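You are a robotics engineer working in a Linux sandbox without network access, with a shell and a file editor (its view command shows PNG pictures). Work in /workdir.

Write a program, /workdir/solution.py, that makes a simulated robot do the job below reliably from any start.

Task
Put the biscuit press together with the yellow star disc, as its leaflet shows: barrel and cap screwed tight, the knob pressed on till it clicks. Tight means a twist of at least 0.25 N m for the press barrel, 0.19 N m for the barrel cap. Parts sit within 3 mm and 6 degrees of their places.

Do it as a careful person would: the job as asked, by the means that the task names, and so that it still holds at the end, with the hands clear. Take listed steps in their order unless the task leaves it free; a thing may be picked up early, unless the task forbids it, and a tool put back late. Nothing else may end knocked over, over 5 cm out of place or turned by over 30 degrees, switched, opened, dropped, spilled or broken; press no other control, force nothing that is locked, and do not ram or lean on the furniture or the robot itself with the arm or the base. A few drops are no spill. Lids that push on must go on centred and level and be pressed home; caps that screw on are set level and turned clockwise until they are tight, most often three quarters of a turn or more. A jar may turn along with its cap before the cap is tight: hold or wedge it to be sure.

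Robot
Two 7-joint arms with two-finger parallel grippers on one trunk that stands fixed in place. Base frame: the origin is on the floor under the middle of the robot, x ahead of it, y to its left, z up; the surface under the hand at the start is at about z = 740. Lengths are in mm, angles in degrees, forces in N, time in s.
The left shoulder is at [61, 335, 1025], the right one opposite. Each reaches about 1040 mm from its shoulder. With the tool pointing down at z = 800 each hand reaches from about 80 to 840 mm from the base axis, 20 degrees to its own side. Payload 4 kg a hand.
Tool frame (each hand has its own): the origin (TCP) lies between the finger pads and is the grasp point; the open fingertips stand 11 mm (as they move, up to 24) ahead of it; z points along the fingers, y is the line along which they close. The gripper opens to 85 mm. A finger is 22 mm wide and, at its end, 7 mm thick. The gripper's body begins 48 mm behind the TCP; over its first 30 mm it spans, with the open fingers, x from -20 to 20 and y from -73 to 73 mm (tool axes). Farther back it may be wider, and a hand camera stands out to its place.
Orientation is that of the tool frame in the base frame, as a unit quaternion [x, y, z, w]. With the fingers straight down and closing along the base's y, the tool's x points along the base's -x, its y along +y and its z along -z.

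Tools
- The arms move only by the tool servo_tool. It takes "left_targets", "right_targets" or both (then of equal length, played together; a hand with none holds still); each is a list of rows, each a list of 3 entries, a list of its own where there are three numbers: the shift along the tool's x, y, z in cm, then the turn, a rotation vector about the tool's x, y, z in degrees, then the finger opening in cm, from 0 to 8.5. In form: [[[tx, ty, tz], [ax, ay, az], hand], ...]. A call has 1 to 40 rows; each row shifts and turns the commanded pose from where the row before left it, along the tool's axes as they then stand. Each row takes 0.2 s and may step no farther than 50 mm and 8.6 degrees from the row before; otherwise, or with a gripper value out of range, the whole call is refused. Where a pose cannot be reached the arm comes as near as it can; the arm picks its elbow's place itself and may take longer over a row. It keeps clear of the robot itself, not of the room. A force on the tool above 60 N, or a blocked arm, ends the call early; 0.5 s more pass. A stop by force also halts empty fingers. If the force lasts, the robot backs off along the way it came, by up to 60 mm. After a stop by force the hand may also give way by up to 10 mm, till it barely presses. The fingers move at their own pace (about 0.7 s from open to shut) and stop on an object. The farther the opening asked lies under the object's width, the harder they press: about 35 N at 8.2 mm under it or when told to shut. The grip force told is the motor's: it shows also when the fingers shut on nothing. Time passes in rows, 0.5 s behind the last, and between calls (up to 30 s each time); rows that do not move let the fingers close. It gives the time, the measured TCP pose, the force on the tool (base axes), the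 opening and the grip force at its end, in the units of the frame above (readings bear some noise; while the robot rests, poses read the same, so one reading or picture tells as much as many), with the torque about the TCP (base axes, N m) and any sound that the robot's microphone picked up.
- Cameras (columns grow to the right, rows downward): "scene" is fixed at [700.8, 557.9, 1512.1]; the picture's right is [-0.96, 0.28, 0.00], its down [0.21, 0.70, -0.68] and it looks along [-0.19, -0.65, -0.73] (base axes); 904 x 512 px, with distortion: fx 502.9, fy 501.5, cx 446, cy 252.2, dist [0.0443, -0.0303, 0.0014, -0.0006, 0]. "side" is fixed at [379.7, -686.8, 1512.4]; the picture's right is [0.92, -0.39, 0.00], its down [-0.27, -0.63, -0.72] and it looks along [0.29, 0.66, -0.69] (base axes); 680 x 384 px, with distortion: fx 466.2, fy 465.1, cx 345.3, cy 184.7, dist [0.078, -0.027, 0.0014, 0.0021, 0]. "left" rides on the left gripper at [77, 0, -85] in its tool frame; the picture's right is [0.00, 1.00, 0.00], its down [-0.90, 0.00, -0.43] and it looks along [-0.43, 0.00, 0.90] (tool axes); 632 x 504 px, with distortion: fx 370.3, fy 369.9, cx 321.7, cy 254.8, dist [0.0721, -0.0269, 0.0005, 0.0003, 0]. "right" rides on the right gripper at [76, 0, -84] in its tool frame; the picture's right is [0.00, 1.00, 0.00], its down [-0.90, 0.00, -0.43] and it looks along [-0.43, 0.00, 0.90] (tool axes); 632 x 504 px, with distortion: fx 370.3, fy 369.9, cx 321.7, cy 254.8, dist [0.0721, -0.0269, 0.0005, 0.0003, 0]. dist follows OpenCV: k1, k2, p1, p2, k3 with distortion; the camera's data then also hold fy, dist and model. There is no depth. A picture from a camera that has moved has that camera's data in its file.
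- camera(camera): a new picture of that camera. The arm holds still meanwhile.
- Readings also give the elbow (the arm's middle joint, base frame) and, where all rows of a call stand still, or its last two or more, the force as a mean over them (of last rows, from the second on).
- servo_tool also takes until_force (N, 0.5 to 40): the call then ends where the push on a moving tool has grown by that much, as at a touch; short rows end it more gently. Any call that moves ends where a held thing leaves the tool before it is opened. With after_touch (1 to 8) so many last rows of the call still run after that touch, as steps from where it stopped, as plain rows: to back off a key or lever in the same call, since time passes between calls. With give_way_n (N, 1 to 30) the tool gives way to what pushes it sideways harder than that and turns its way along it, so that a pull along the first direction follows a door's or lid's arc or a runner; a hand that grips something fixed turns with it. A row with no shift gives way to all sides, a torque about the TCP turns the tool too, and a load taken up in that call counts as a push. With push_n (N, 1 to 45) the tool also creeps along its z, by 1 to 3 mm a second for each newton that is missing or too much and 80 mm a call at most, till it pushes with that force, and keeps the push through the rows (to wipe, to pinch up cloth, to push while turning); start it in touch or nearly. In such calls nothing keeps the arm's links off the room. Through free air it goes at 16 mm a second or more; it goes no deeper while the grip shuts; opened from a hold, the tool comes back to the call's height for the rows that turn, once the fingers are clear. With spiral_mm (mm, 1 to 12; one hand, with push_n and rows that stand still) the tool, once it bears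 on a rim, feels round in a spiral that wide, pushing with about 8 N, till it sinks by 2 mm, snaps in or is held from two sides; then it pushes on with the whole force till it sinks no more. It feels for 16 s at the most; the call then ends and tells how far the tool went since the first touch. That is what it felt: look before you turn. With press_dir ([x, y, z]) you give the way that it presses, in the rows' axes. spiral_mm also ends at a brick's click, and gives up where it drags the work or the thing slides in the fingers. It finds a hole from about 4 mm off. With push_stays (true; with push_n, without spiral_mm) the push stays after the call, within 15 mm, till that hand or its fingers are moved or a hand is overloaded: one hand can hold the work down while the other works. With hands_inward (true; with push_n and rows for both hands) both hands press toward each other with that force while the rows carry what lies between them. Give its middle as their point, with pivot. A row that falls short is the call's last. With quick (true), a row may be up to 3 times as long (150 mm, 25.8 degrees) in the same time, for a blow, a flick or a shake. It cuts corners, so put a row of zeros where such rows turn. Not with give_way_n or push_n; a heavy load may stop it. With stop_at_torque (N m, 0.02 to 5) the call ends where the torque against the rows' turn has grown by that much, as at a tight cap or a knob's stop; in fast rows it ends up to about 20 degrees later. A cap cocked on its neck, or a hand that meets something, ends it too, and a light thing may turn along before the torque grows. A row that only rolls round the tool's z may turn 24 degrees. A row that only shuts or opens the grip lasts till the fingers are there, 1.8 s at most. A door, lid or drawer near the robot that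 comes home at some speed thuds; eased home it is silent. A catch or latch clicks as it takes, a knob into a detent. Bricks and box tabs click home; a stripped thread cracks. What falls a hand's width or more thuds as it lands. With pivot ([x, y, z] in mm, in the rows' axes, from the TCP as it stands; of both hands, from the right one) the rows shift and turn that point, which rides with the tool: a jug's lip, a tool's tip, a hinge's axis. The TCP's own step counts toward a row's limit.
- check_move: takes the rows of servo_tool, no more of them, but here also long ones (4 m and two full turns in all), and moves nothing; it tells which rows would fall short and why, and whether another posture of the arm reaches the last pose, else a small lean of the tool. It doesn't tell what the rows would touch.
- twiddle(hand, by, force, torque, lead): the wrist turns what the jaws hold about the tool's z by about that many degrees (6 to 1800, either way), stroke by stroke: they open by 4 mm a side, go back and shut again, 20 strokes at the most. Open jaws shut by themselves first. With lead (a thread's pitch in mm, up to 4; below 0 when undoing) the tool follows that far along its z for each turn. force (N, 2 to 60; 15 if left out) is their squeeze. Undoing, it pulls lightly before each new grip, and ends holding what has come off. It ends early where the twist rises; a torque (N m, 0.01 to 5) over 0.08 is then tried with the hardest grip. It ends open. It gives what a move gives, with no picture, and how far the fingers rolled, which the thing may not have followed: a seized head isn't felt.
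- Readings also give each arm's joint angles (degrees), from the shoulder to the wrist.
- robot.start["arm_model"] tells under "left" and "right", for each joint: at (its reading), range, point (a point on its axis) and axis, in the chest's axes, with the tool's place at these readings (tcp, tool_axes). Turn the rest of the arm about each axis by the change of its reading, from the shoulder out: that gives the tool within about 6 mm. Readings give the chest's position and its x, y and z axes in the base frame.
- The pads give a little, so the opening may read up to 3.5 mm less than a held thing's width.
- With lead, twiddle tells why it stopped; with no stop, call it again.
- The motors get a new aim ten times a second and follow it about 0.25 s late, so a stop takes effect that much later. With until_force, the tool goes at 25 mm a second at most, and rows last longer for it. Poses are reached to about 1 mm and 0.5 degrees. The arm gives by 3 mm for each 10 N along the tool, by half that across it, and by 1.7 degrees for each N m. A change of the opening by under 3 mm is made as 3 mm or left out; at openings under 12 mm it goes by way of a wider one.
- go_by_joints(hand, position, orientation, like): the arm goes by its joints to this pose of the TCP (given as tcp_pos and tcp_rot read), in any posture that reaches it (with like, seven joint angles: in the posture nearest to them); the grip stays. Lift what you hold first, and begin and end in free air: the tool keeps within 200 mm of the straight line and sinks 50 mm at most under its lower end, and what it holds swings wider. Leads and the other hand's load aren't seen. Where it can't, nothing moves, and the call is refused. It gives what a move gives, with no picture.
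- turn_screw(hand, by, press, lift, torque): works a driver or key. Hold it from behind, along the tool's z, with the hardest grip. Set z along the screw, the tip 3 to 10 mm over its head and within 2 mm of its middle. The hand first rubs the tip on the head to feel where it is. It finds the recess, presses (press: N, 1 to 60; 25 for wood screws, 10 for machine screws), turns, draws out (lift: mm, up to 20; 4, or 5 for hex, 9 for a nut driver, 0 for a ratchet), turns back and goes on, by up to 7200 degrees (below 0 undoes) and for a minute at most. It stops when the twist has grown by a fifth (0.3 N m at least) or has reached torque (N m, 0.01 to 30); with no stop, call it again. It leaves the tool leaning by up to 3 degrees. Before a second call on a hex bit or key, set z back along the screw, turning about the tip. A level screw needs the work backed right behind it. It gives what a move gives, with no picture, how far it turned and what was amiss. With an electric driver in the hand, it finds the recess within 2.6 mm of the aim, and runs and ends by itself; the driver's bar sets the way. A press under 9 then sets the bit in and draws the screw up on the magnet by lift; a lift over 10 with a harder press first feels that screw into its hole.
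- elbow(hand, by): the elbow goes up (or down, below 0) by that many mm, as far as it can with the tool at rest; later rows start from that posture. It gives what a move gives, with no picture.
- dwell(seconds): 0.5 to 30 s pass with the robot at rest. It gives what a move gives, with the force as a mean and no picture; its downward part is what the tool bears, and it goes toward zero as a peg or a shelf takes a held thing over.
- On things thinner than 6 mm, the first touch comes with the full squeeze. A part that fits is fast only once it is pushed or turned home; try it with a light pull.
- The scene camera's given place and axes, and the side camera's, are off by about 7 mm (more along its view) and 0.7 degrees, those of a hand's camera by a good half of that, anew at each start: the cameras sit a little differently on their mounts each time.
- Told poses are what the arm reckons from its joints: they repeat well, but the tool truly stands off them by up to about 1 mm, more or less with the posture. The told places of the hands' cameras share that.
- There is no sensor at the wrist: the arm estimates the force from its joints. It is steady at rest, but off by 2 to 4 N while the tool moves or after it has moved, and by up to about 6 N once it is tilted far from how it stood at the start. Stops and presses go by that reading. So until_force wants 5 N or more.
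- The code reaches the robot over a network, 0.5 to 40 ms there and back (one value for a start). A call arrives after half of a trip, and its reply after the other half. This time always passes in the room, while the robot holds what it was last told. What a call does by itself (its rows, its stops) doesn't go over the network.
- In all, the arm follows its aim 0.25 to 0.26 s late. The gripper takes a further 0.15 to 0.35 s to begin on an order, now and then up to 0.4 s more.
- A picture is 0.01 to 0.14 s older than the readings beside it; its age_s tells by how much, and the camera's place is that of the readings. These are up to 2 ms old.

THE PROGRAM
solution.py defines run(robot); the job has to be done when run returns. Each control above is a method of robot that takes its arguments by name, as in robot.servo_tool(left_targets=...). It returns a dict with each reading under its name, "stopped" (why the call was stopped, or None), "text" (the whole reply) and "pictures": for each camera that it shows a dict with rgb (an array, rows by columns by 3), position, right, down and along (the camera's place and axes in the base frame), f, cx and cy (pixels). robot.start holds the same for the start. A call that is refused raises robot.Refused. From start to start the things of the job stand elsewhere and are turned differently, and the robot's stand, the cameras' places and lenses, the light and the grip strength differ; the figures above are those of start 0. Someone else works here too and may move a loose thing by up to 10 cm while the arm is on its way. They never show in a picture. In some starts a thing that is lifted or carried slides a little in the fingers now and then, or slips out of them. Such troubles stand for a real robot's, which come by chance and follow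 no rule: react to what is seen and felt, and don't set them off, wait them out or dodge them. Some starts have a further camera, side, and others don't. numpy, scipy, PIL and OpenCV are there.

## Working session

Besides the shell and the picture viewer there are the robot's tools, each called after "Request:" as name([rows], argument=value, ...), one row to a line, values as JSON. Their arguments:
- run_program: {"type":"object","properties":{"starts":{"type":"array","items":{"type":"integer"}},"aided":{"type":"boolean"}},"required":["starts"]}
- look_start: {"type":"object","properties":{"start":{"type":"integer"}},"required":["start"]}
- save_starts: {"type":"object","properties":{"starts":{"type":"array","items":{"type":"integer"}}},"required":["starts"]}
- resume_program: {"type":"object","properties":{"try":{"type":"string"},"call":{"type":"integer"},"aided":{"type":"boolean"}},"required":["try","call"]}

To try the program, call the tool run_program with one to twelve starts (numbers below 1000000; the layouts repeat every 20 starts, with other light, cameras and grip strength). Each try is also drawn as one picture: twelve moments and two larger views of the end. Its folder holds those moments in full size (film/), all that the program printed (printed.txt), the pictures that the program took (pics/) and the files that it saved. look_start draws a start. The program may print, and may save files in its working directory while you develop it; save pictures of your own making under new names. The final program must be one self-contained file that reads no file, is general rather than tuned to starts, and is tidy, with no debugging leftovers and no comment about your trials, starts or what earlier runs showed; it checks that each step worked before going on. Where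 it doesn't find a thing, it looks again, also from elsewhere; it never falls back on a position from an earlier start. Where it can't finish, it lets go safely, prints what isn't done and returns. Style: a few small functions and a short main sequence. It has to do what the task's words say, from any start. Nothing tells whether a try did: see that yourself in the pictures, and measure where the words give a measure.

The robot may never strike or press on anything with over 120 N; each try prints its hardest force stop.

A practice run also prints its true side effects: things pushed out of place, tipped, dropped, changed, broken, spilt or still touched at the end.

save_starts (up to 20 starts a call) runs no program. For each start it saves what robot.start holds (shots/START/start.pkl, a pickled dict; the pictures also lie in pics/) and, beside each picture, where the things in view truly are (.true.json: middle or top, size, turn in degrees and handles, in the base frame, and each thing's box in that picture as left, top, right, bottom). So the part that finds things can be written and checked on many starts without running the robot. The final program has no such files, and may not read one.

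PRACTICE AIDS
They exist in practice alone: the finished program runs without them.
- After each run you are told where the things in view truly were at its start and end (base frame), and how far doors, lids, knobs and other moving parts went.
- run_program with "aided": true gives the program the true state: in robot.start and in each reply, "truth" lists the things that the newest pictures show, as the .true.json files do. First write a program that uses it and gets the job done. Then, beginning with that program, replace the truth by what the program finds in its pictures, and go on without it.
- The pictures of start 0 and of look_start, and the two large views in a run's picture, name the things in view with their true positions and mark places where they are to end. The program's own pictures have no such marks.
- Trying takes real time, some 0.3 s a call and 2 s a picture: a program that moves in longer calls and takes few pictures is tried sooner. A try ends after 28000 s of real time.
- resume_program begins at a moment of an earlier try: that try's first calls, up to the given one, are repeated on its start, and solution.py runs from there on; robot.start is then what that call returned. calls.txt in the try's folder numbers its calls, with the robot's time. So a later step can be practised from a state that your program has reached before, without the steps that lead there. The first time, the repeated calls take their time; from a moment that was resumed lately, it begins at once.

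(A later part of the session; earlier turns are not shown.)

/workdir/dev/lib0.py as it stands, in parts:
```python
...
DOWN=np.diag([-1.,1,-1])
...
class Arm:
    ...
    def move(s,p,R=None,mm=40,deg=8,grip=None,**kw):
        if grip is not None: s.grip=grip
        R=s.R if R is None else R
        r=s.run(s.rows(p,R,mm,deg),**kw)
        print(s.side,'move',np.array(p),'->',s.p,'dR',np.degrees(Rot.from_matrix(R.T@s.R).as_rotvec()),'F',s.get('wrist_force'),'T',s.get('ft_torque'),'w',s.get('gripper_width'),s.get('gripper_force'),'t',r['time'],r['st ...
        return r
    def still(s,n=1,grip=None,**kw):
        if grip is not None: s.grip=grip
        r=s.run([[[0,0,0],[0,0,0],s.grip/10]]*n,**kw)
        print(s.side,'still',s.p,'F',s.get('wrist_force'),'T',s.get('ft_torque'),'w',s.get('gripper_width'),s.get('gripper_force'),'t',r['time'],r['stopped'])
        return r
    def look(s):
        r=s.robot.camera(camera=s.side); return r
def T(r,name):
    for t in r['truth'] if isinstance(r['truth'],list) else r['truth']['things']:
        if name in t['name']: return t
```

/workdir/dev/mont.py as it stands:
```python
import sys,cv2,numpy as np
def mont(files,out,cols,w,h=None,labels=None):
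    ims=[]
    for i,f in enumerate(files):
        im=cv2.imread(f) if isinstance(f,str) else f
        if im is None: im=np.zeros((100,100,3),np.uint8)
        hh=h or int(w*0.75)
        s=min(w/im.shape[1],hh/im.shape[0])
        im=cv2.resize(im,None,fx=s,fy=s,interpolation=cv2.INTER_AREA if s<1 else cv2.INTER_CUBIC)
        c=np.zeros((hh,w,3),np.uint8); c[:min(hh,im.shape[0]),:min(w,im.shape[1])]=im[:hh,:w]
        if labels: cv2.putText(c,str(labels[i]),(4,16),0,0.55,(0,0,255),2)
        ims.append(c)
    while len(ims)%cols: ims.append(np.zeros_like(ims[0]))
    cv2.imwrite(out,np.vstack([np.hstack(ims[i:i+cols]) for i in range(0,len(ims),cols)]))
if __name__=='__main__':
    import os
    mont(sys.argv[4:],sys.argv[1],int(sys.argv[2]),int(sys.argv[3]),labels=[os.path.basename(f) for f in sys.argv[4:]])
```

View /workdir/dev/m1.png

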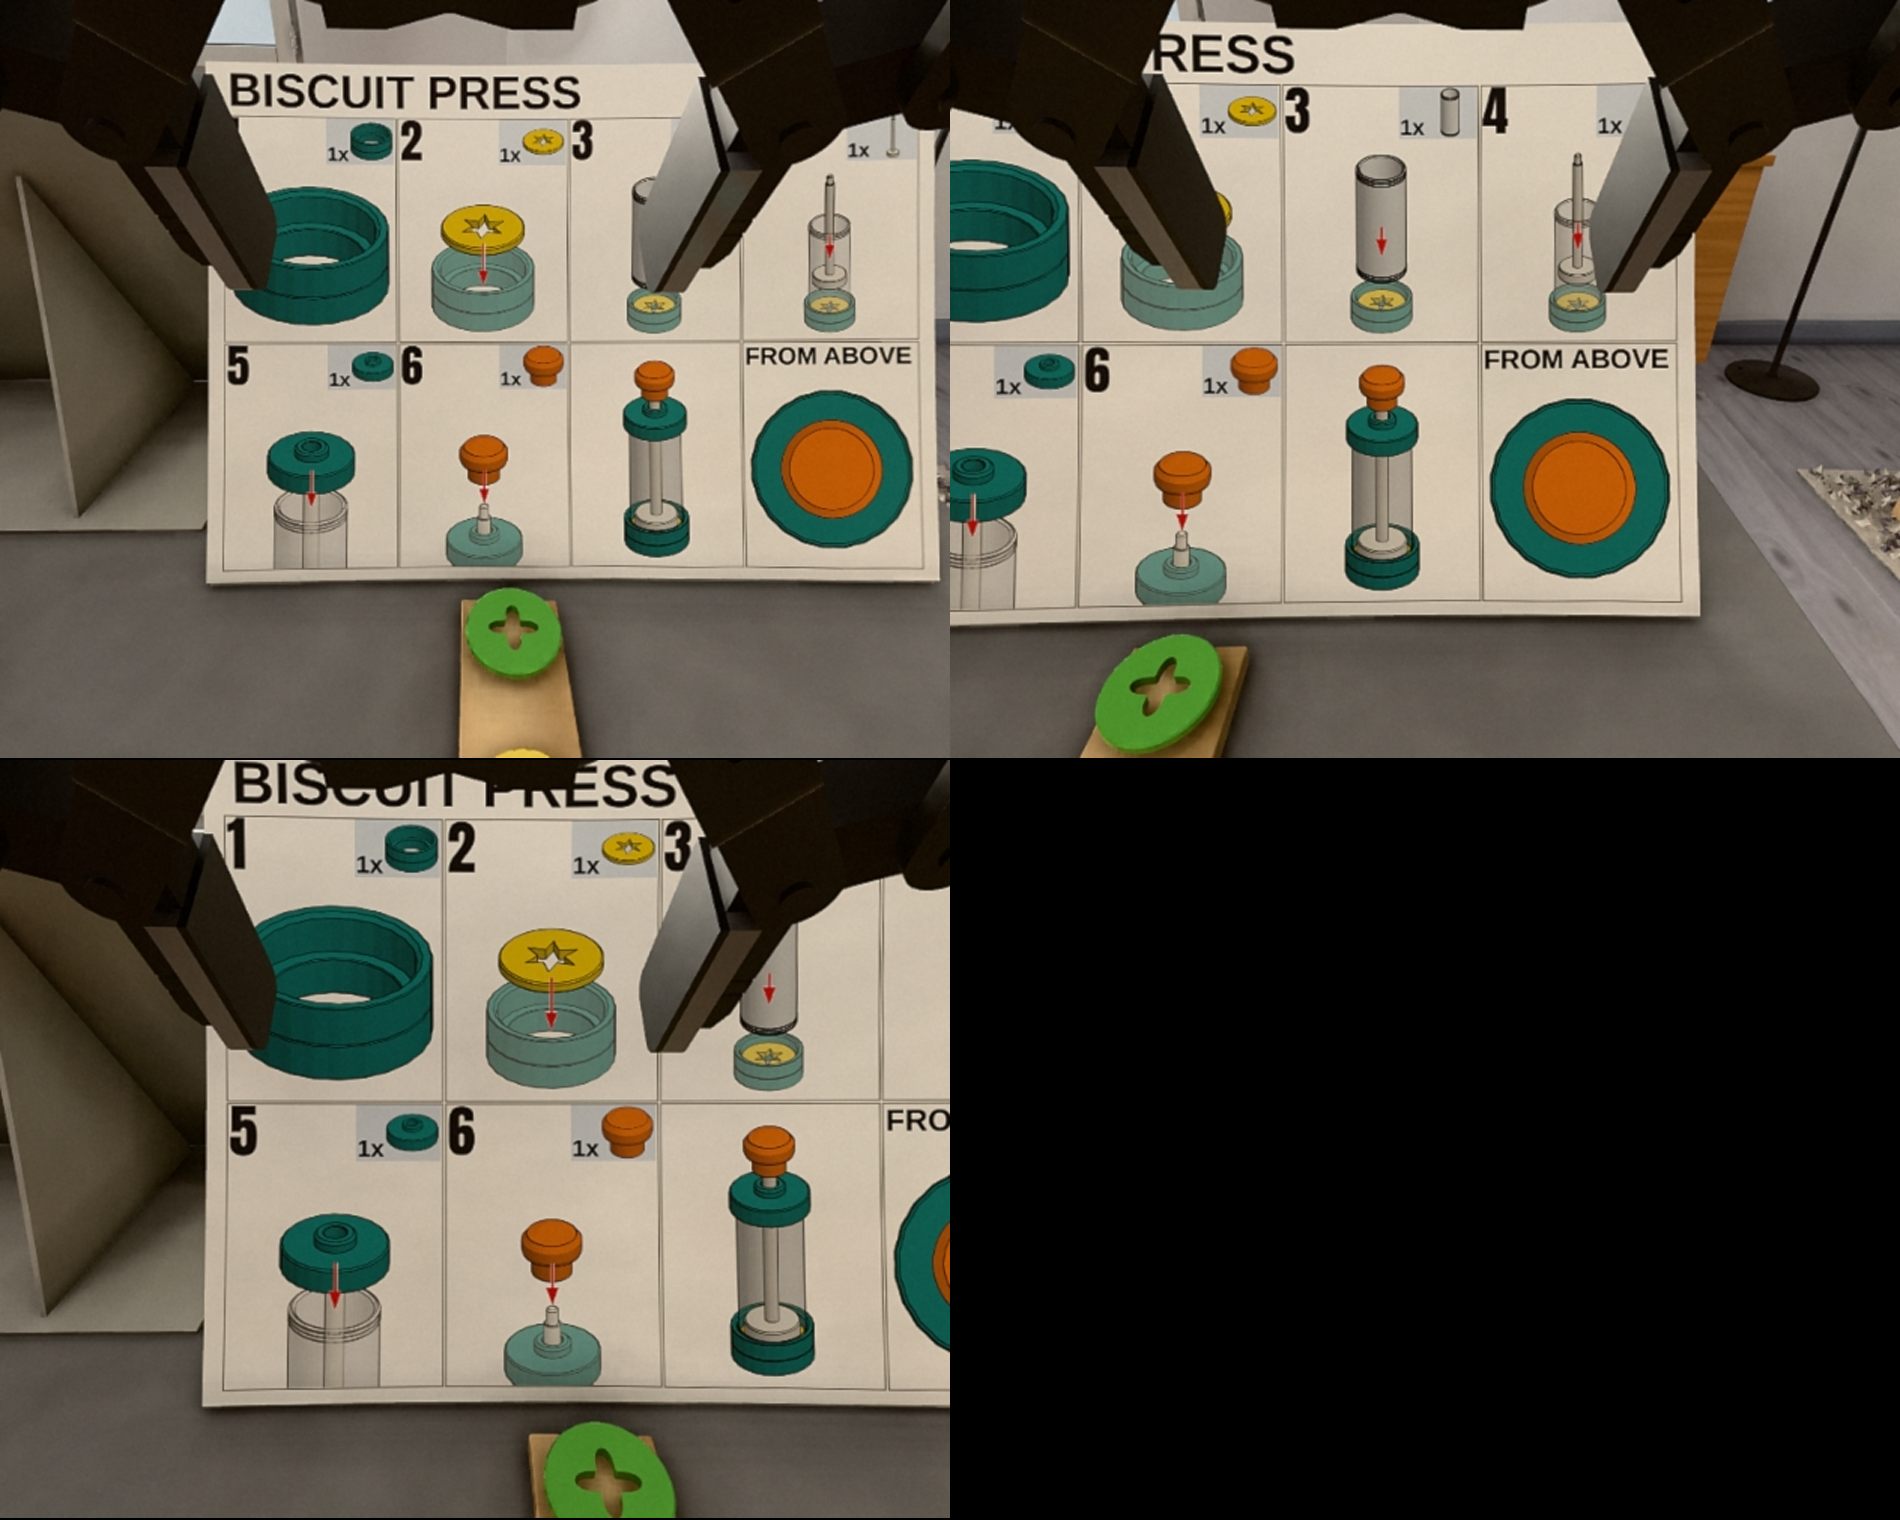

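View /workdir/dev/m2.png

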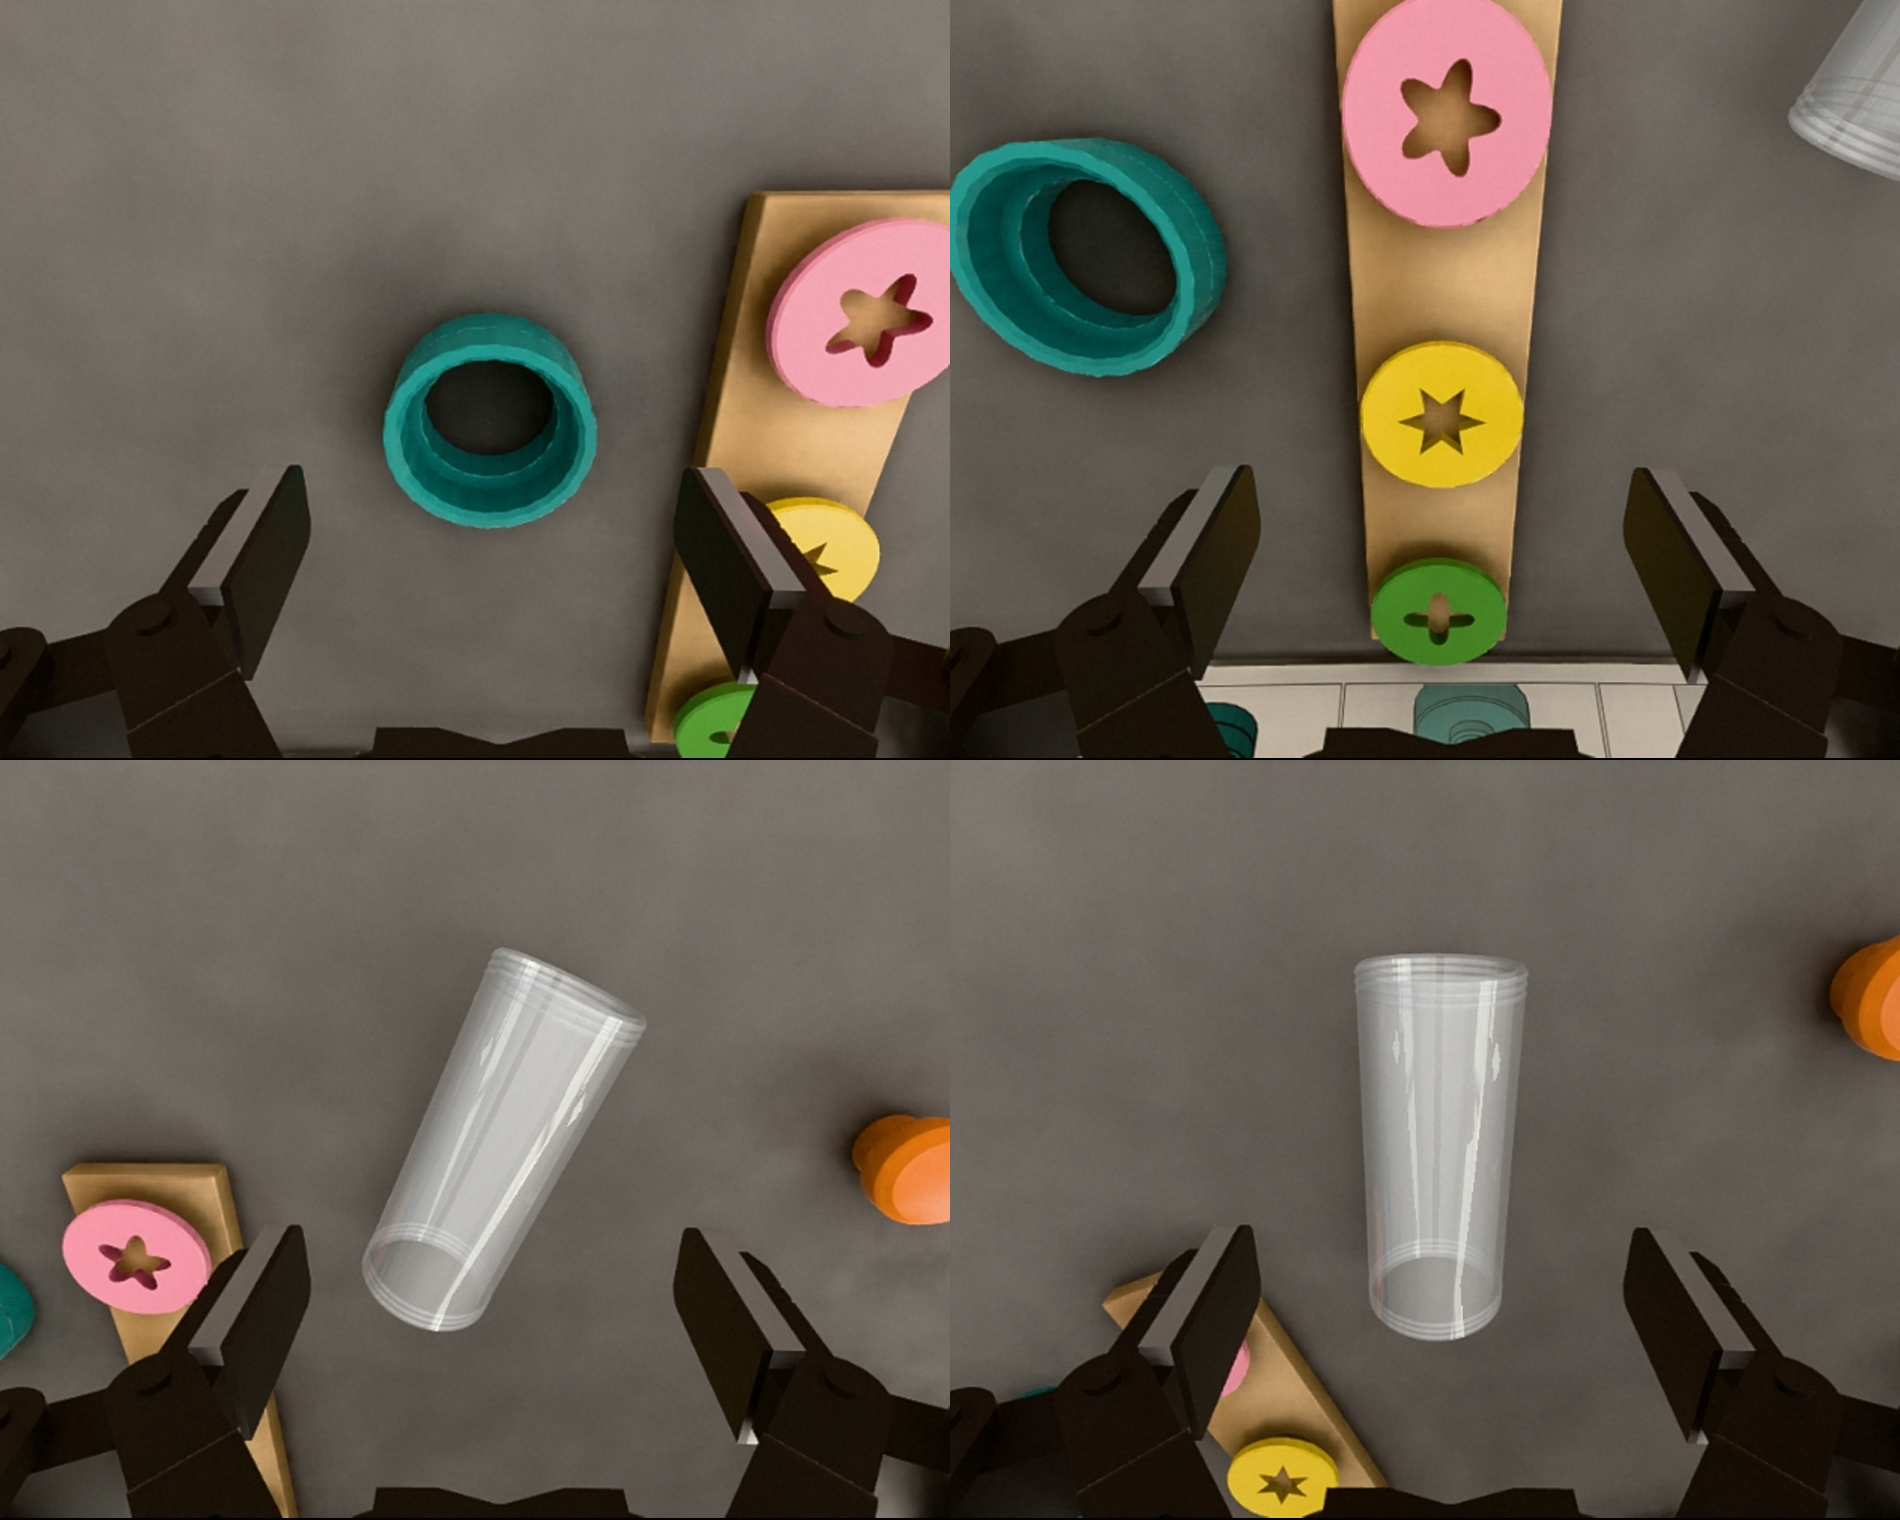

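View /workdir/dev/m3.png

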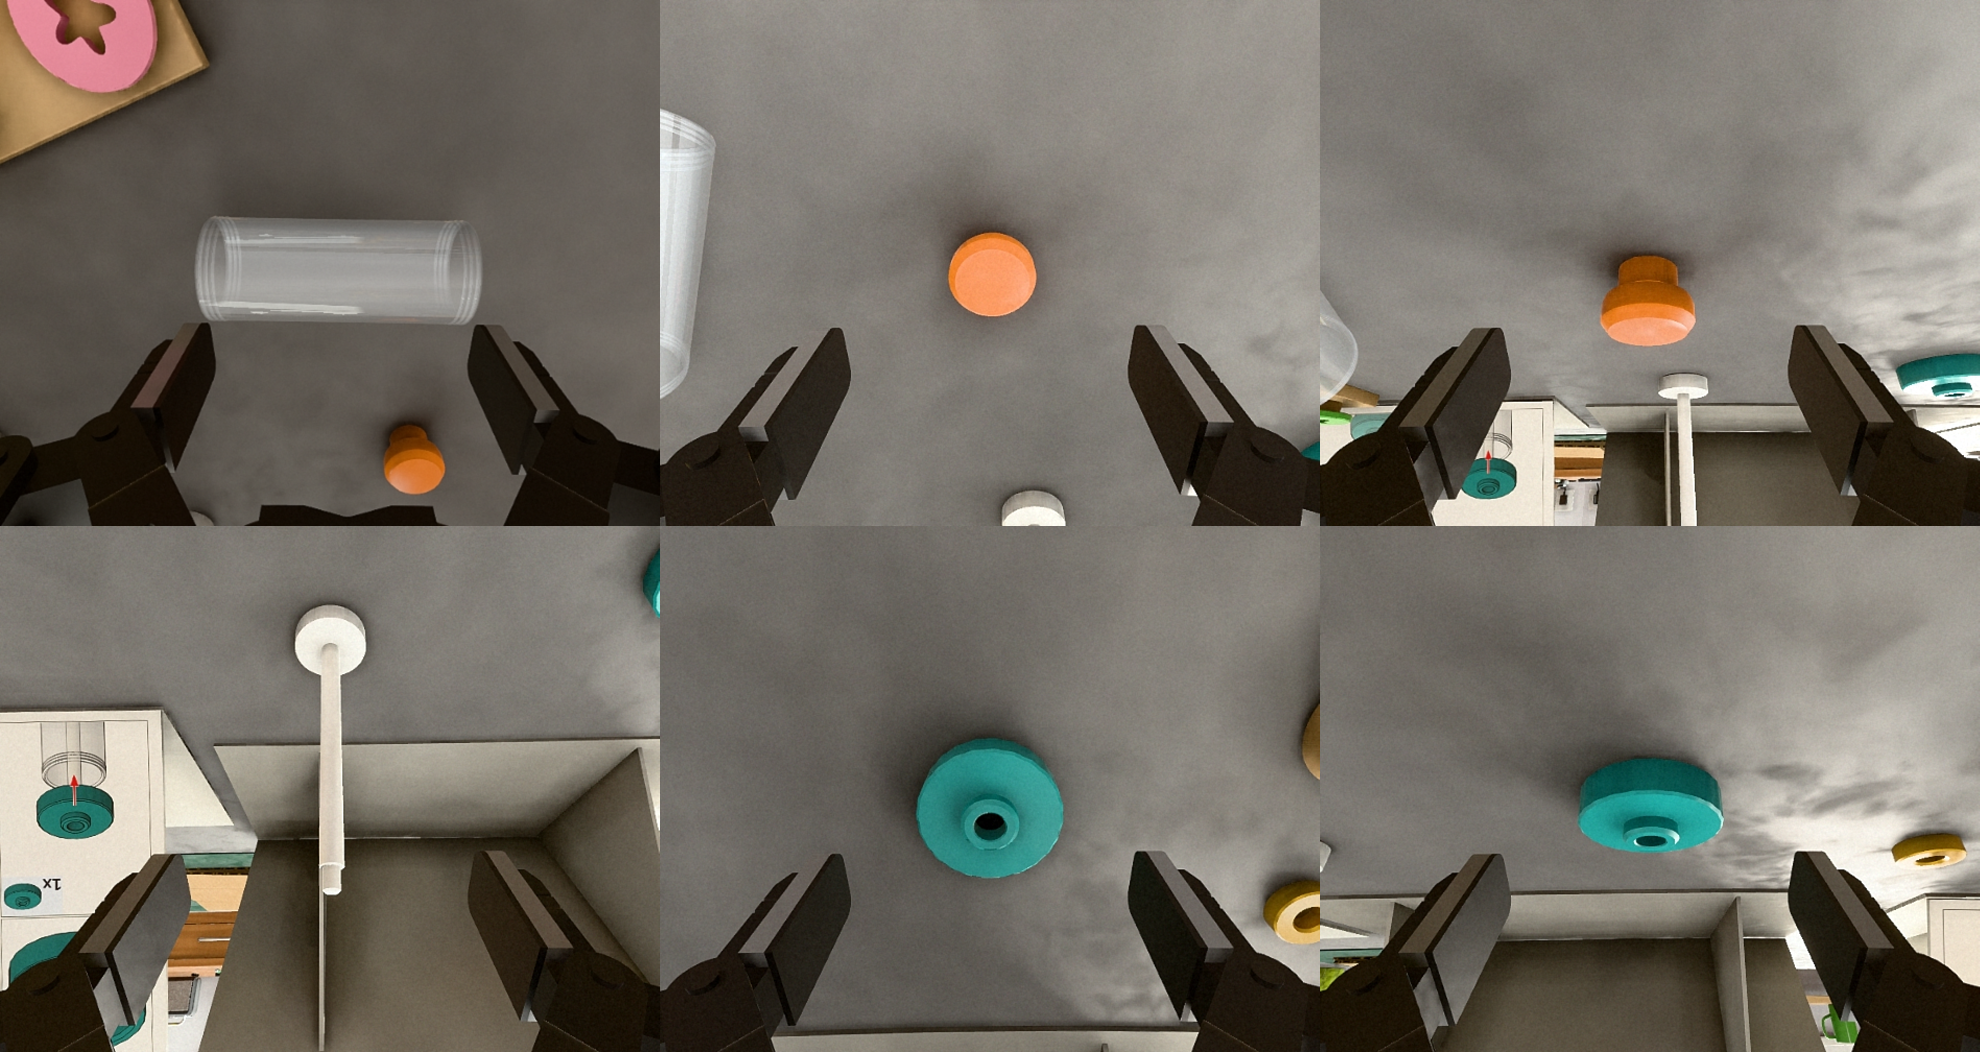

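```bash
cd /workdir; cat dev/lib0.py > solution.py; cat >> solution.py <<'E'
def run(robot):
    R=Arm(robot,'right'); L=Arm(robot,'left')
    L.move([400,300,1000],DOWN)
    R.move([400,-280,800],DOWN)
    R.still(1);R.still(3);R.still(3)
    for d in ([0.05,0,0],[0.05,0,0],[0.05,0,0],[-0.05,0,0],[-0.05,0,0],[-0.05,0,0],[0,0.1,0],[0,0.1,0],[0,-0.1,0],[0,-0.1,0],[0,0,0.1],[0,0,0.1],[0,0,-0.1],[0,0,-0.1]):
        R.run([[d,[0,0,0],8.5]]); print(d,R.p)
    for g in (85,58,47,36,10,0):
        R.move([400,-280,770],DOWN,grip=g); R.still(3); R.look()
        r=R.move([400,-280,740],DOWN,mm=1.5,until_force=6); print(r['text'].split('\n')[0])
        R.still(2)
    R.move([400,-280,850],DOWN,grip=85)
    robot.camera(camera='scene');robot.camera(camera='side')
    d=T(robot.start,'yellow')['centre']; f=T(robot.start,'foot')['centre']
    R.move([d[0],d[1],850],DOWN,grip=60)
    R.move([d[0],d[1],781],DOWN,grip=60)
    R.move([d[0],d[1],781],DOWN,grip=60)
    R.look()
    R.still(1,grip=40);R.still(2)
    R.look()
    R.move([d[0],d[1],830],DOWN)
    R.move([f[0],f[1],830],DOWN)
    R.look()
    R.move([f[0],f[1],795],DOWN)
    R.move([f[0],f[1],795],DOWN)
    R.look()
    R.move([f[0],f[1],775],DOWN,mm=1,until_force=6)
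    r=R.look(); print(T(r,'yellow'),T(r,'foot'))
    R.move(R.p+[0,0,1],DOWN)
    r=R.still(3,grip=56);print(r['text'])
    R.move([f[0],f[1],830],DOWN)
    r=R.look(); print(T(r,'yellow'),T(r,'foot'))
E
```

```text
(no output)
```

Request:
run_program(starts=[5], aided=true)

```text
start 5: the program ran to its end; ended at 67 s after 71 calls; force stops 0; side effects: none; picture: runs/003_start5/film.png
truly, at the start (base frame, mm): biscuit press foot middle [638.0, -73.0, 752.0], turned -77.0 degrees; yellow star disc middle [694.0, -295.0, 761.0], turned 78.0 degrees; press plunger middle [778.0, 93.0, 813.0], turned -135.0 degrees; press barrel middle [494.0, -139.0, 763.0], turned -30.0 degrees; barrel cap middle [479.0, -22.0, 750.0], turned -105.0 degrees; plunger knob middle [733.0, -197.0, 754.0], turned -58.0 degrees; pressing block middle [580.0, 335.0, 752.0], turned 90.0 degrees; pink flower disc middle [618.0, -279.0, 761.0], turned 78.0 degrees; pressing block middle [670.0, 335.0, 752.0], turned 90.0 degrees; disc rest middle [694.0, -295.0, 749.0], turned 168.0 degrees
truly, at the end (base frame, mm): biscuit press foot middle [638.0, -73.0, 752.0], turned -77.0 degrees; yellow star disc middle [638.0, -73.0, 754.0], turned 79.0 degrees; press plunger middle [778.0, 93.0, 813.0], turned -135.0 degrees; press barrel middle [494.0, -139.0, 763.0], turned -30.0 degrees; barrel cap middle [479.0, -22.0, 750.0], turned -105.0 degrees; plunger knob middle [733.0, -197.0, 754.0], turned -58.0 degrees; pink flower disc middle [618.0, -279.0, 761.0], turned 78.0 degrees; disc rest middle [694.0, -295.0, 749.0], turned 168.0 degrees; green clover disc middle [770.0, -312.0, 761.0], turned 78.0 degrees; pressing block middle [580.0, 335.0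, 752.0], turned 90.0 degrees; strainer plate middle [590.0, 440.0, 748.0], turned 90.0 degrees; carton leaflet middle [936.0, 130.0, 873.0], turned 90.0 degrees; biscuit press leaflet middle [930.0, -314.0, 873.0], turned -92.0 degrees; pressing plate middle [710.0, 440.0, 753.0], turned 90.0 degrees
0.34 -0.14  0.02] w 46.0 19.1 t 60.0 None J [  6.2  65.6 -46.5  59.2  44.2  70.9 132.7]
right move [638. -73. 795.] -> [638.1 -73.4 795.1] dR [-0.34  0.23  0.34] F [1.5 0.7 1. ] T [-0.16  0.21  0.04] w 46.0 19.6 t 60.7 None J [  5.9  65.6 -46.5  59.2  44.   70.8 132.5]
right move [638. -73. 775.] -> [638.2 -72.7 786.7] dR [ 0.   -0.11 -0.11] F [-0.8  1.4  2.5] T [-0.23 -0.19  0.15] w 46.0 19.3 t 63.6 stopped in row 12 (right hand): the force on the tool changed by as much as was asked; the commanded pose now lies on the row's line, as far along as the tool got J [  6.3  66.1 -46.   59.6  44.5  69.9 132.4]
{'name': 'yellow star disc', 'centre': [638.0, -73.0, 767.0], 'size': [47.0, 47.0, 5.0], 'yaw': 78.0, 'tilt': 1, 'foot_top_z': [764.0, 770.0]} {'name': 'biscuit press foot', 'centre': [638.0, -73.0, 752.0], 'size': [58.0, 58.0, 25.0], 'yaw': -77.0, 'tilt': 0, 'foot_top_z': [740.0, 765.0]}
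right move [638.2 -72.7 787.7] -> [638.1 -72.8 787.7] dR [ 0.   -0.11 -0.11] F [0.1 0.4 2. ] T [-0.1  -0.08  0.11] w 46.0 19.4 t 64.3 None J [  6.3  66.  -46.1  59.6  44.5  70.  132.5]
right still [638.2 -72.8 787.9] F [0.2 0.6 0.6] T [-0.11 -0.06  0.12] w 56.4 0.1 t 65.9 None
time: 65.9
left_tcp_pos: [400.1, 299.6, 1000.1]
left_tcp_rot: [0.0, 1.0, 0.0, 0.0]
left_wrist_force: [0.2, 0.3, -0.4]
left_mean force: [0.17, 0.37, -0.32]
left_ft_torque: [0.01, -0.13, -0.05]
left_gripper_width: 85.2
left_gripper_force: 0.2
left_joint angles: [-29.9, 11.1, -40.9, 106.1, 8.0, 65.6, 166.2]
left_elbow: [123.0, 374.0, 1438.1]
right_tcp_pos: [638.2, -72.8, 787.9]
right_tcp_rot: [0.003, 1.0, 0.0, 0.001]
right_wrist_force: [0.2, 0.6, 0.6]
right_mean force: [0.08, 0.71, 0.77]
right_ft_torque: [-0.11, -0.06, 0.12]
right_gripper_width: 56.4
right_gripper_force: 0.1
right_joint angles: [6.3, 66.0, -46.0, 59.6, 44.4, 69.9, 132.0]
right_elbow: [440.9, -295.2, 1200.0]
right joints allow a turn about the tool's z of: [350.0, -50.0]
chest position: [-0.1, -0.1, 1024.5]
chest axes: [[1.0, 0.0, 0.0], [0.0, 1.0, 0.0], [0.0, 0.0, 1.0]]
right move [638. -73. 830.] -> [637.9 -73.6 830.1] dR [ 0.    0.   -0.11] F [-1.   1.3  1.9] T [-0.24 -0.25 -0.04] w 56.4 0.0 t 66.9 None J [  6.3  63.  -47.   57.6  42.7  74.4 133.9]
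{'name': 'yellow star disc', 'centre': [638.0, -73.0, 754.0], 'size': [47.0, 47.0, 5.0], 'yaw': 79.0, 'tilt': 0, 'foot_top_z': [752.0, 757.0]} {'name': 'biscuit press foot', 'centre': [638.0, -73.0, 752.0], 'size': [58.0, 58.0, 25.0], 'yaw': -77.0, 'tilt': 0, 'foot_top_z': [740.0, 765.0]}
```

```bash
cd /workdir; d=$(ls -d runs/* | tail -1); echo $d; cut -c1-190 $d/printed.txt | sed 's/ J \[.*//' ; ls $d/pics | grep png | tr '\n' ' '
```

```text
runs/003_start5
left move [ 400  300 1000] -> [399.9 300.2 999.9] dR [0.23 0.   0.  ] F [ 0.3  1.4 -0.3] T [-0.08 -0.04 -0.06] w 85.2 0.0 t 1.6 None
right move [ 400 -280  800] -> [ 399.5 -279.7  799.6] dR [0. 0. 0.] F [0.  0.  1.5] T [ 0.01 -0.13  0.09] w 85.2 0.0 t 3.8 None
right still [ 399.8 -279.8  799.8] F [-0.1 -0.2  1.3] T [ 0.04 -0.16  0.08] w 85.2 0.0 t 4.5 None
right still [ 399.8 -279.8  799.8] F [0.1 0.1 1.4] T [ 0.   -0.12  0.09] w 85.2 0.0 t 5.7 None
right still [ 399.8 -279.8  799.8] F [ 0.  -0.1  1.6] T [ 0.04 -0.14  0.09] w 85.2 0.1 t 6.8 None
[0.05, 0, 0] [ 399.8 -279.8  799.8]
[0.05, 0, 0] [ 398.9 -280.7  799.9]
[0.05, 0, 0] [ 399.  -280.7  799.9]
[-0.05, 0, 0] [ 398.9 -280.7  799.9]
[-0.05, 0, 0] [ 399.  -280.7  799.9]
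[-0.05, 0, 0] [ 399.6 -279.7  799.9]
[0, 0.1, 0] [ 399.6 -279.8  799.9]
[0, 0.1, 0] [ 399.9 -278.4  799.9]
[0, -0.1, 0] [ 400.4 -279.2  799.7]
[0, -0.1, 0] [ 399.7 -280.   799.8]
[0, 0, 0.1] [ 399.6 -279.9  798.8]
[0, 0, 0.1] [ 399.5 -279.8  797.7]
[0, 0, -0.1] [ 399.5 -279.9  798.8]
[0, 0, -0.1] [ 399.8 -279.8  799.9]
right move [ 400 -280  770] -> [ 399.6 -280.5  770.1] dR [0. 0. 0.] F [-0.4  0.7  2.8] T [-0.18 -0.1   0.11] w 85.2 0.0 t 17.3 None
right still [ 399.4 -280.5  769.8] F [-0.9  0.3  1.6] T [-0.16 -0.14  0.11] w 85.2 0.0 t 18.4 None
right move [ 400 -280  740] -> [ 399.9 -280.3  750.7] dR [0. 0. 0.] F [0.4 0.6 2.1] T [-0.12  0.19  0.13] w 85.2 0.3 t 22.2 stopped in row 16 (right hand): the force on the tool changed by a
time: 22.2
right still [ 400.1 -280.4  750.7] F [0.6 0.5 1.5] T [-0.08  0.19  0.14] w 85.2 0.1 t 23.1 None
right move [ 400 -280  770] -> [ 399.9 -279.9  770. ] dR [0. 0. 0.] F [-0.3  1.3  0.9] T [-0.2  -0.07  0.04] w 58.0 0.1 t 24.4 None
right still [ 399.7 -279.8  769.9] F [-0.2  1.4  0.6] T [-0.22 -0.05  0.04] w 58.0 0.2 t 25.5 None
right move [ 400 -280  740] -> [ 399.5 -280.   759.3] dR [0. 0. 0.] F [-0.9  0.6  1.8] T [-0.14 -0.24  0.22] w 58.4 0.0 t 27.9 stopped in row 9 (right hand): the force on the tool changed by
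time: 27.9
right still [ 399.6 -280.   759.3] F [-0.8  0.4  1.5] T [-0.12 -0.22  0.22] w 58.4 0.1 t 28.8 None
right move [ 400 -280  770] -> [ 399.6 -280.1  770. ] dR [0. 0. 0.] F [-0.5  0.4  1.5] T [-0.15 -0.18 -0.02] w 47.2 0.1 t 30.0 None
right still [ 399.5 -280.1  770. ] F [-0.4  0.5  1.5] T [-0.17 -0.16 -0.02] w 47.2 0.0 t 31.1 None
right move [ 400 -280  740] -> [ 400.3 -280.3  761.4] dR [0. 0. 0.] F [-1.2  0.   3. ] T [-0.13 -0.32  0.15] w 47.2 0.1 t 33.3 stopped in row 8 (right hand): the force on the tool changed by
time: 33.3
right still [ 400.4 -280.3  761.4] F [-1.2  0.3  2.5] T [-0.16 -0.32  0.16] w 47.2 0.0 t 34.2 None
right move [ 400 -280  770] -> [ 399.6 -279.3  769.8] dR [0. 0. 0.] F [1.7 0.2 1.8] T [-0.13  0.17 -0.04] w 36.4 0.1 t 35.4 None
right still [ 399.5 -279.2  769.8] F [1.7 0.4 1.9] T [-0.14  0.17 -0.05] w 36.4 0.1 t 36.5 None
right move [ 400 -280  740] -> [ 400.1 -280.   762.8] dR [0. 0. 0.] F [-0.9  1.1  2.1] T [-0.28 -0.12  0.1 ] w 36.4 0.0 t 38.5 stopped in row 7 (right hand): the force on the tool changed by
time: 38.5
right still [ 400.2 -280.   762.8] F [-0.7  0.8  1.6] T [-0.22 -0.11  0.11] w 36.4 0.1 t 39.4 None
right move [ 400 -280  770] -> [ 399.8 -279.5  770. ] dR [0. 0. 0.] F [-0.6  0.5  1.8] T [-0.16 -0.07 -0.09] w 10.4 0.1 t 40.6 None
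right still [ 399.7 -279.5  770. ] F [-0.2  0.8  1.6] T [-0.21 -0.02 -0.09] w 10.4 0.0 t 41.7 None
right move [ 400 -280  740] -> [ 399.3 -280.3  764.2] dR [0. 0. 0.] F [0.2 1.5 3. ] T [-0.29  0.02  0.06] w 10.4 0.1 t 43.5 stopped in row 6 (right hand): the force on the tool changed by as
time: 43.5
right still [ 399.3 -280.3  764.2] F [0.1 1.2 2.8] T [-0.27  0.02  0.07] w 10.4 0.0 t 44.4 None
right move [ 400 -280  770] -> [ 400.5 -279.1  770.2] dR [0. 0. 0.] F [0.2 0.9 1.6] T [-0.16  0.1  -0.15] w 0.0 17.8 t 45.6 None
right still [ 400.3 -279.   770.1] F [0.3 1.2 1.7] T [-0.22  0.11 -0.15] w 0.0 18.8 t 46.7 None
right move [ 400 -280  740] -> [ 400.2 -280.1  763.9] dR [0. 0. 0.] F [-0.3  0.5  2.3] T [-0.17  0.08  0.05] w 0.0 18.3 t 48.5 stopped in row 6 (right hand): the force on the tool changed by
time: 48.5
right still [ 400.3 -280.   763.9] F [-0.2  0.5  1.6] T [-0.16  0.07  0.06] w 0.0 18.8 t 49.4 None
right move [ 400 -280  850] -> [ 400.1 -279.6  850. ] dR [ 0.   -0.23  0.  ] F [-1.2 -0.7  0.9] T [ 0.05 -0.25 -0.1 ] w 84.8 0.3 t 50.5 None
right move [ 694. -295.  850.] -> [ 694.1 -294.2  847.9] dR [-0.23  0.57 -0.11] F [-1.   0.9  1.7] T [-0.24 -0.08  0.09] w 60.0 0.1 t 52.7 None
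right move [ 694. -295.  781.] -> [ 694.6 -295.9  781.4] dR [ 0.34 -0.23 -0.11] F [-0.9 -0.4  1.5] T [ 0.03 -0.21  0.01] w 60.0 0.1 t 53.6 None
right move [ 694. -295.  781.] -> [ 693.6 -295.2  781.1] dR [-0.11  0.23  0.34] F [-0.4 -1.5  2.2] T [ 0.23 -0.09  0.04] w 60.0 0.1 t 54.3 None
right still [ 693.6 -295.   781.1] F [-0.5 -1.3  2.1] T [ 0.2  -0.09  0.04] w 46.0 18.7 t 55.6 None
right still [ 693.6 -295.   781.1] F [-0.2 -1.2  2.3] T [ 0.2  -0.06  0.03] w 46.0 19.7 t 56.5 None
right move [ 694. -295.  830.] -> [ 693.5 -295.4  830.5] dR [ 0.   -0.46 -0.11] F [0.5 0.9 0.2] T [-0.04  0.02 -0.02] w 46.0 19.8 t 57.5 None
right move [638. -73. 830.] -> [638.6 -73.2 829.9] dR [0.23 0.   0.  ] F [ 0.1 -0.4  1.1] T [-0.08 -0.03  0.03] w 46.0 19.7 t 59.2 None
right move [638. -73. 795.] -> [637.1 -71.8 795.2] dR [-0.11  0.11 -0.23] F [-1.   2.1  1.1] T [-0.34 -0.14  0.02] w 46.0 19.1 t 60.0 None
right move [638. -73. 795.] -> [638.1 -73.4 795.1] dR [-0.34  0.23  0.34] F [1.5 0.7 1. ] T [-0.16  0.21  0.04] w 46.0 19.6 t 60.7 None
right move [638. -73. 775.] -> [638.2 -72.7 786.7] dR [ 0.   -0.11 -0.11] F [-0.8  1.4  2.5] T [-0.23 -0.19  0.15] w 46.0 19.3 t 63.6 stopped in row 12 (right hand): the force on the tool ch
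{'name': 'yellow star disc', 'centre': [638.0, -73.0, 767.0], 'size': [47.0, 47.0, 5.0], 'yaw': 78.0, 'tilt': 1, 'foot_top_z': [764.0, 770.0]} {'name': 'biscuit press foot', 'centre': [638.0
right move [638.2 -72.7 787.7] -> [638.1 -72.8 787.7] dR [ 0.   -0.11 -0.11] F [0.1 0.4 2. ] T [-0.1  -0.08  0.11] w 46.0 19.4 t 64.3 None
right still [638.2 -72.8 787.9] F [0.2 0.6 0.6] T [-0.11 -0.06  0.12] w 56.4 0.1 t 65.9 None
time: 65.9
left_tcp_pos: [400.1, 299.6, 1000.1]
left_tcp_rot: [0.0, 1.0, 0.0, 0.0]
left_wrist_force: [0.2, 0.3, -0.4]
left_mean force: [0.17, 0.37, -0.32]
left_ft_torque: [0.01, -0.13, -0.05]
left_gripper_width: 85.2
left_gripper_force: 0.2
left_joint angles: [-29.9, 11.1, -40.9, 106.1, 8.0, 65.6, 166.2]
left_elbow: [123.0, 374.0, 1438.1]
right_tcp_pos: [638.2, -72.8, 787.9]
right_tcp_rot: [0.003, 1.0, 0.0, 0.001]
right_wrist_force: [0.2, 0.6, 0.6]
right_mean force: [0.08, 0.71, 0.77]
right_ft_torque: [-0.11, -0.06, 0.12]
right_gripper_width: 56.4
right_gripper_force: 0.1
right_joint angles: [6.3, 66.0, -46.0, 59.6, 44.4, 69.9, 132.0]
right_elbow: [440.9, -295.2, 1200.0]
right joints allow a turn about the tool's z of: [350.0, -50.0]
chest position: [-0.1, -0.1, 1024.5]
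chest axes: [[1.0, 0.0, 0.0], [0.0, 1.0, 0.0], [0.0, 0.0, 1.0]]
right move [638. -73. 830.] -> [637.9 -73.6 830.1] dR [ 0.    0.   -0.11] F [-1.   1.3  1.9] T [-0.24 -0.25 -0.04] w 56.4 0.0 t 66.9 None
{'name': 'yellow star disc', 'centre': [638.0, -73.0, 754.0], 'size': [47.0, 47.0, 5.0], 'yaw': 79.0, 'tilt': 0, 'foot_top_z': [752.0, 757.0]} {'name': 'biscuit press foot', 'centre': [638.0
000_left.png 000_right.png 000_scene.png 000_side.png 025_right.png 031_right.png 037_right.png 043_right.png 049_right.png 055_right.png 060_scene.png 061_side.png 065_right.png 069_right.png 072_right.png 076_right.png 078_right.png 083_right.png 
```

```bash
cd /workdir; d=runs/003_start5/pics; python3 dev/mont.py dev/m1.png 3 632 $d/043_right.png $d/049_right.png $d/055_right.png $d/069_right.png $d/076_right.png $d/083_right.png; python3 -c "
import cv2,numpy as np
a=cv2.imread('runs/003_start5/pics/060_scene.png'); b=cv2.imread('runs/003_start5/pics/061_side.png')
c=np.zeros((512,904+680,3),np.uint8); c[:,:904]=a; c[:384,904:]=b
cv2.imwrite('dev/m2.png',c)"
```

```text
(no output)
```

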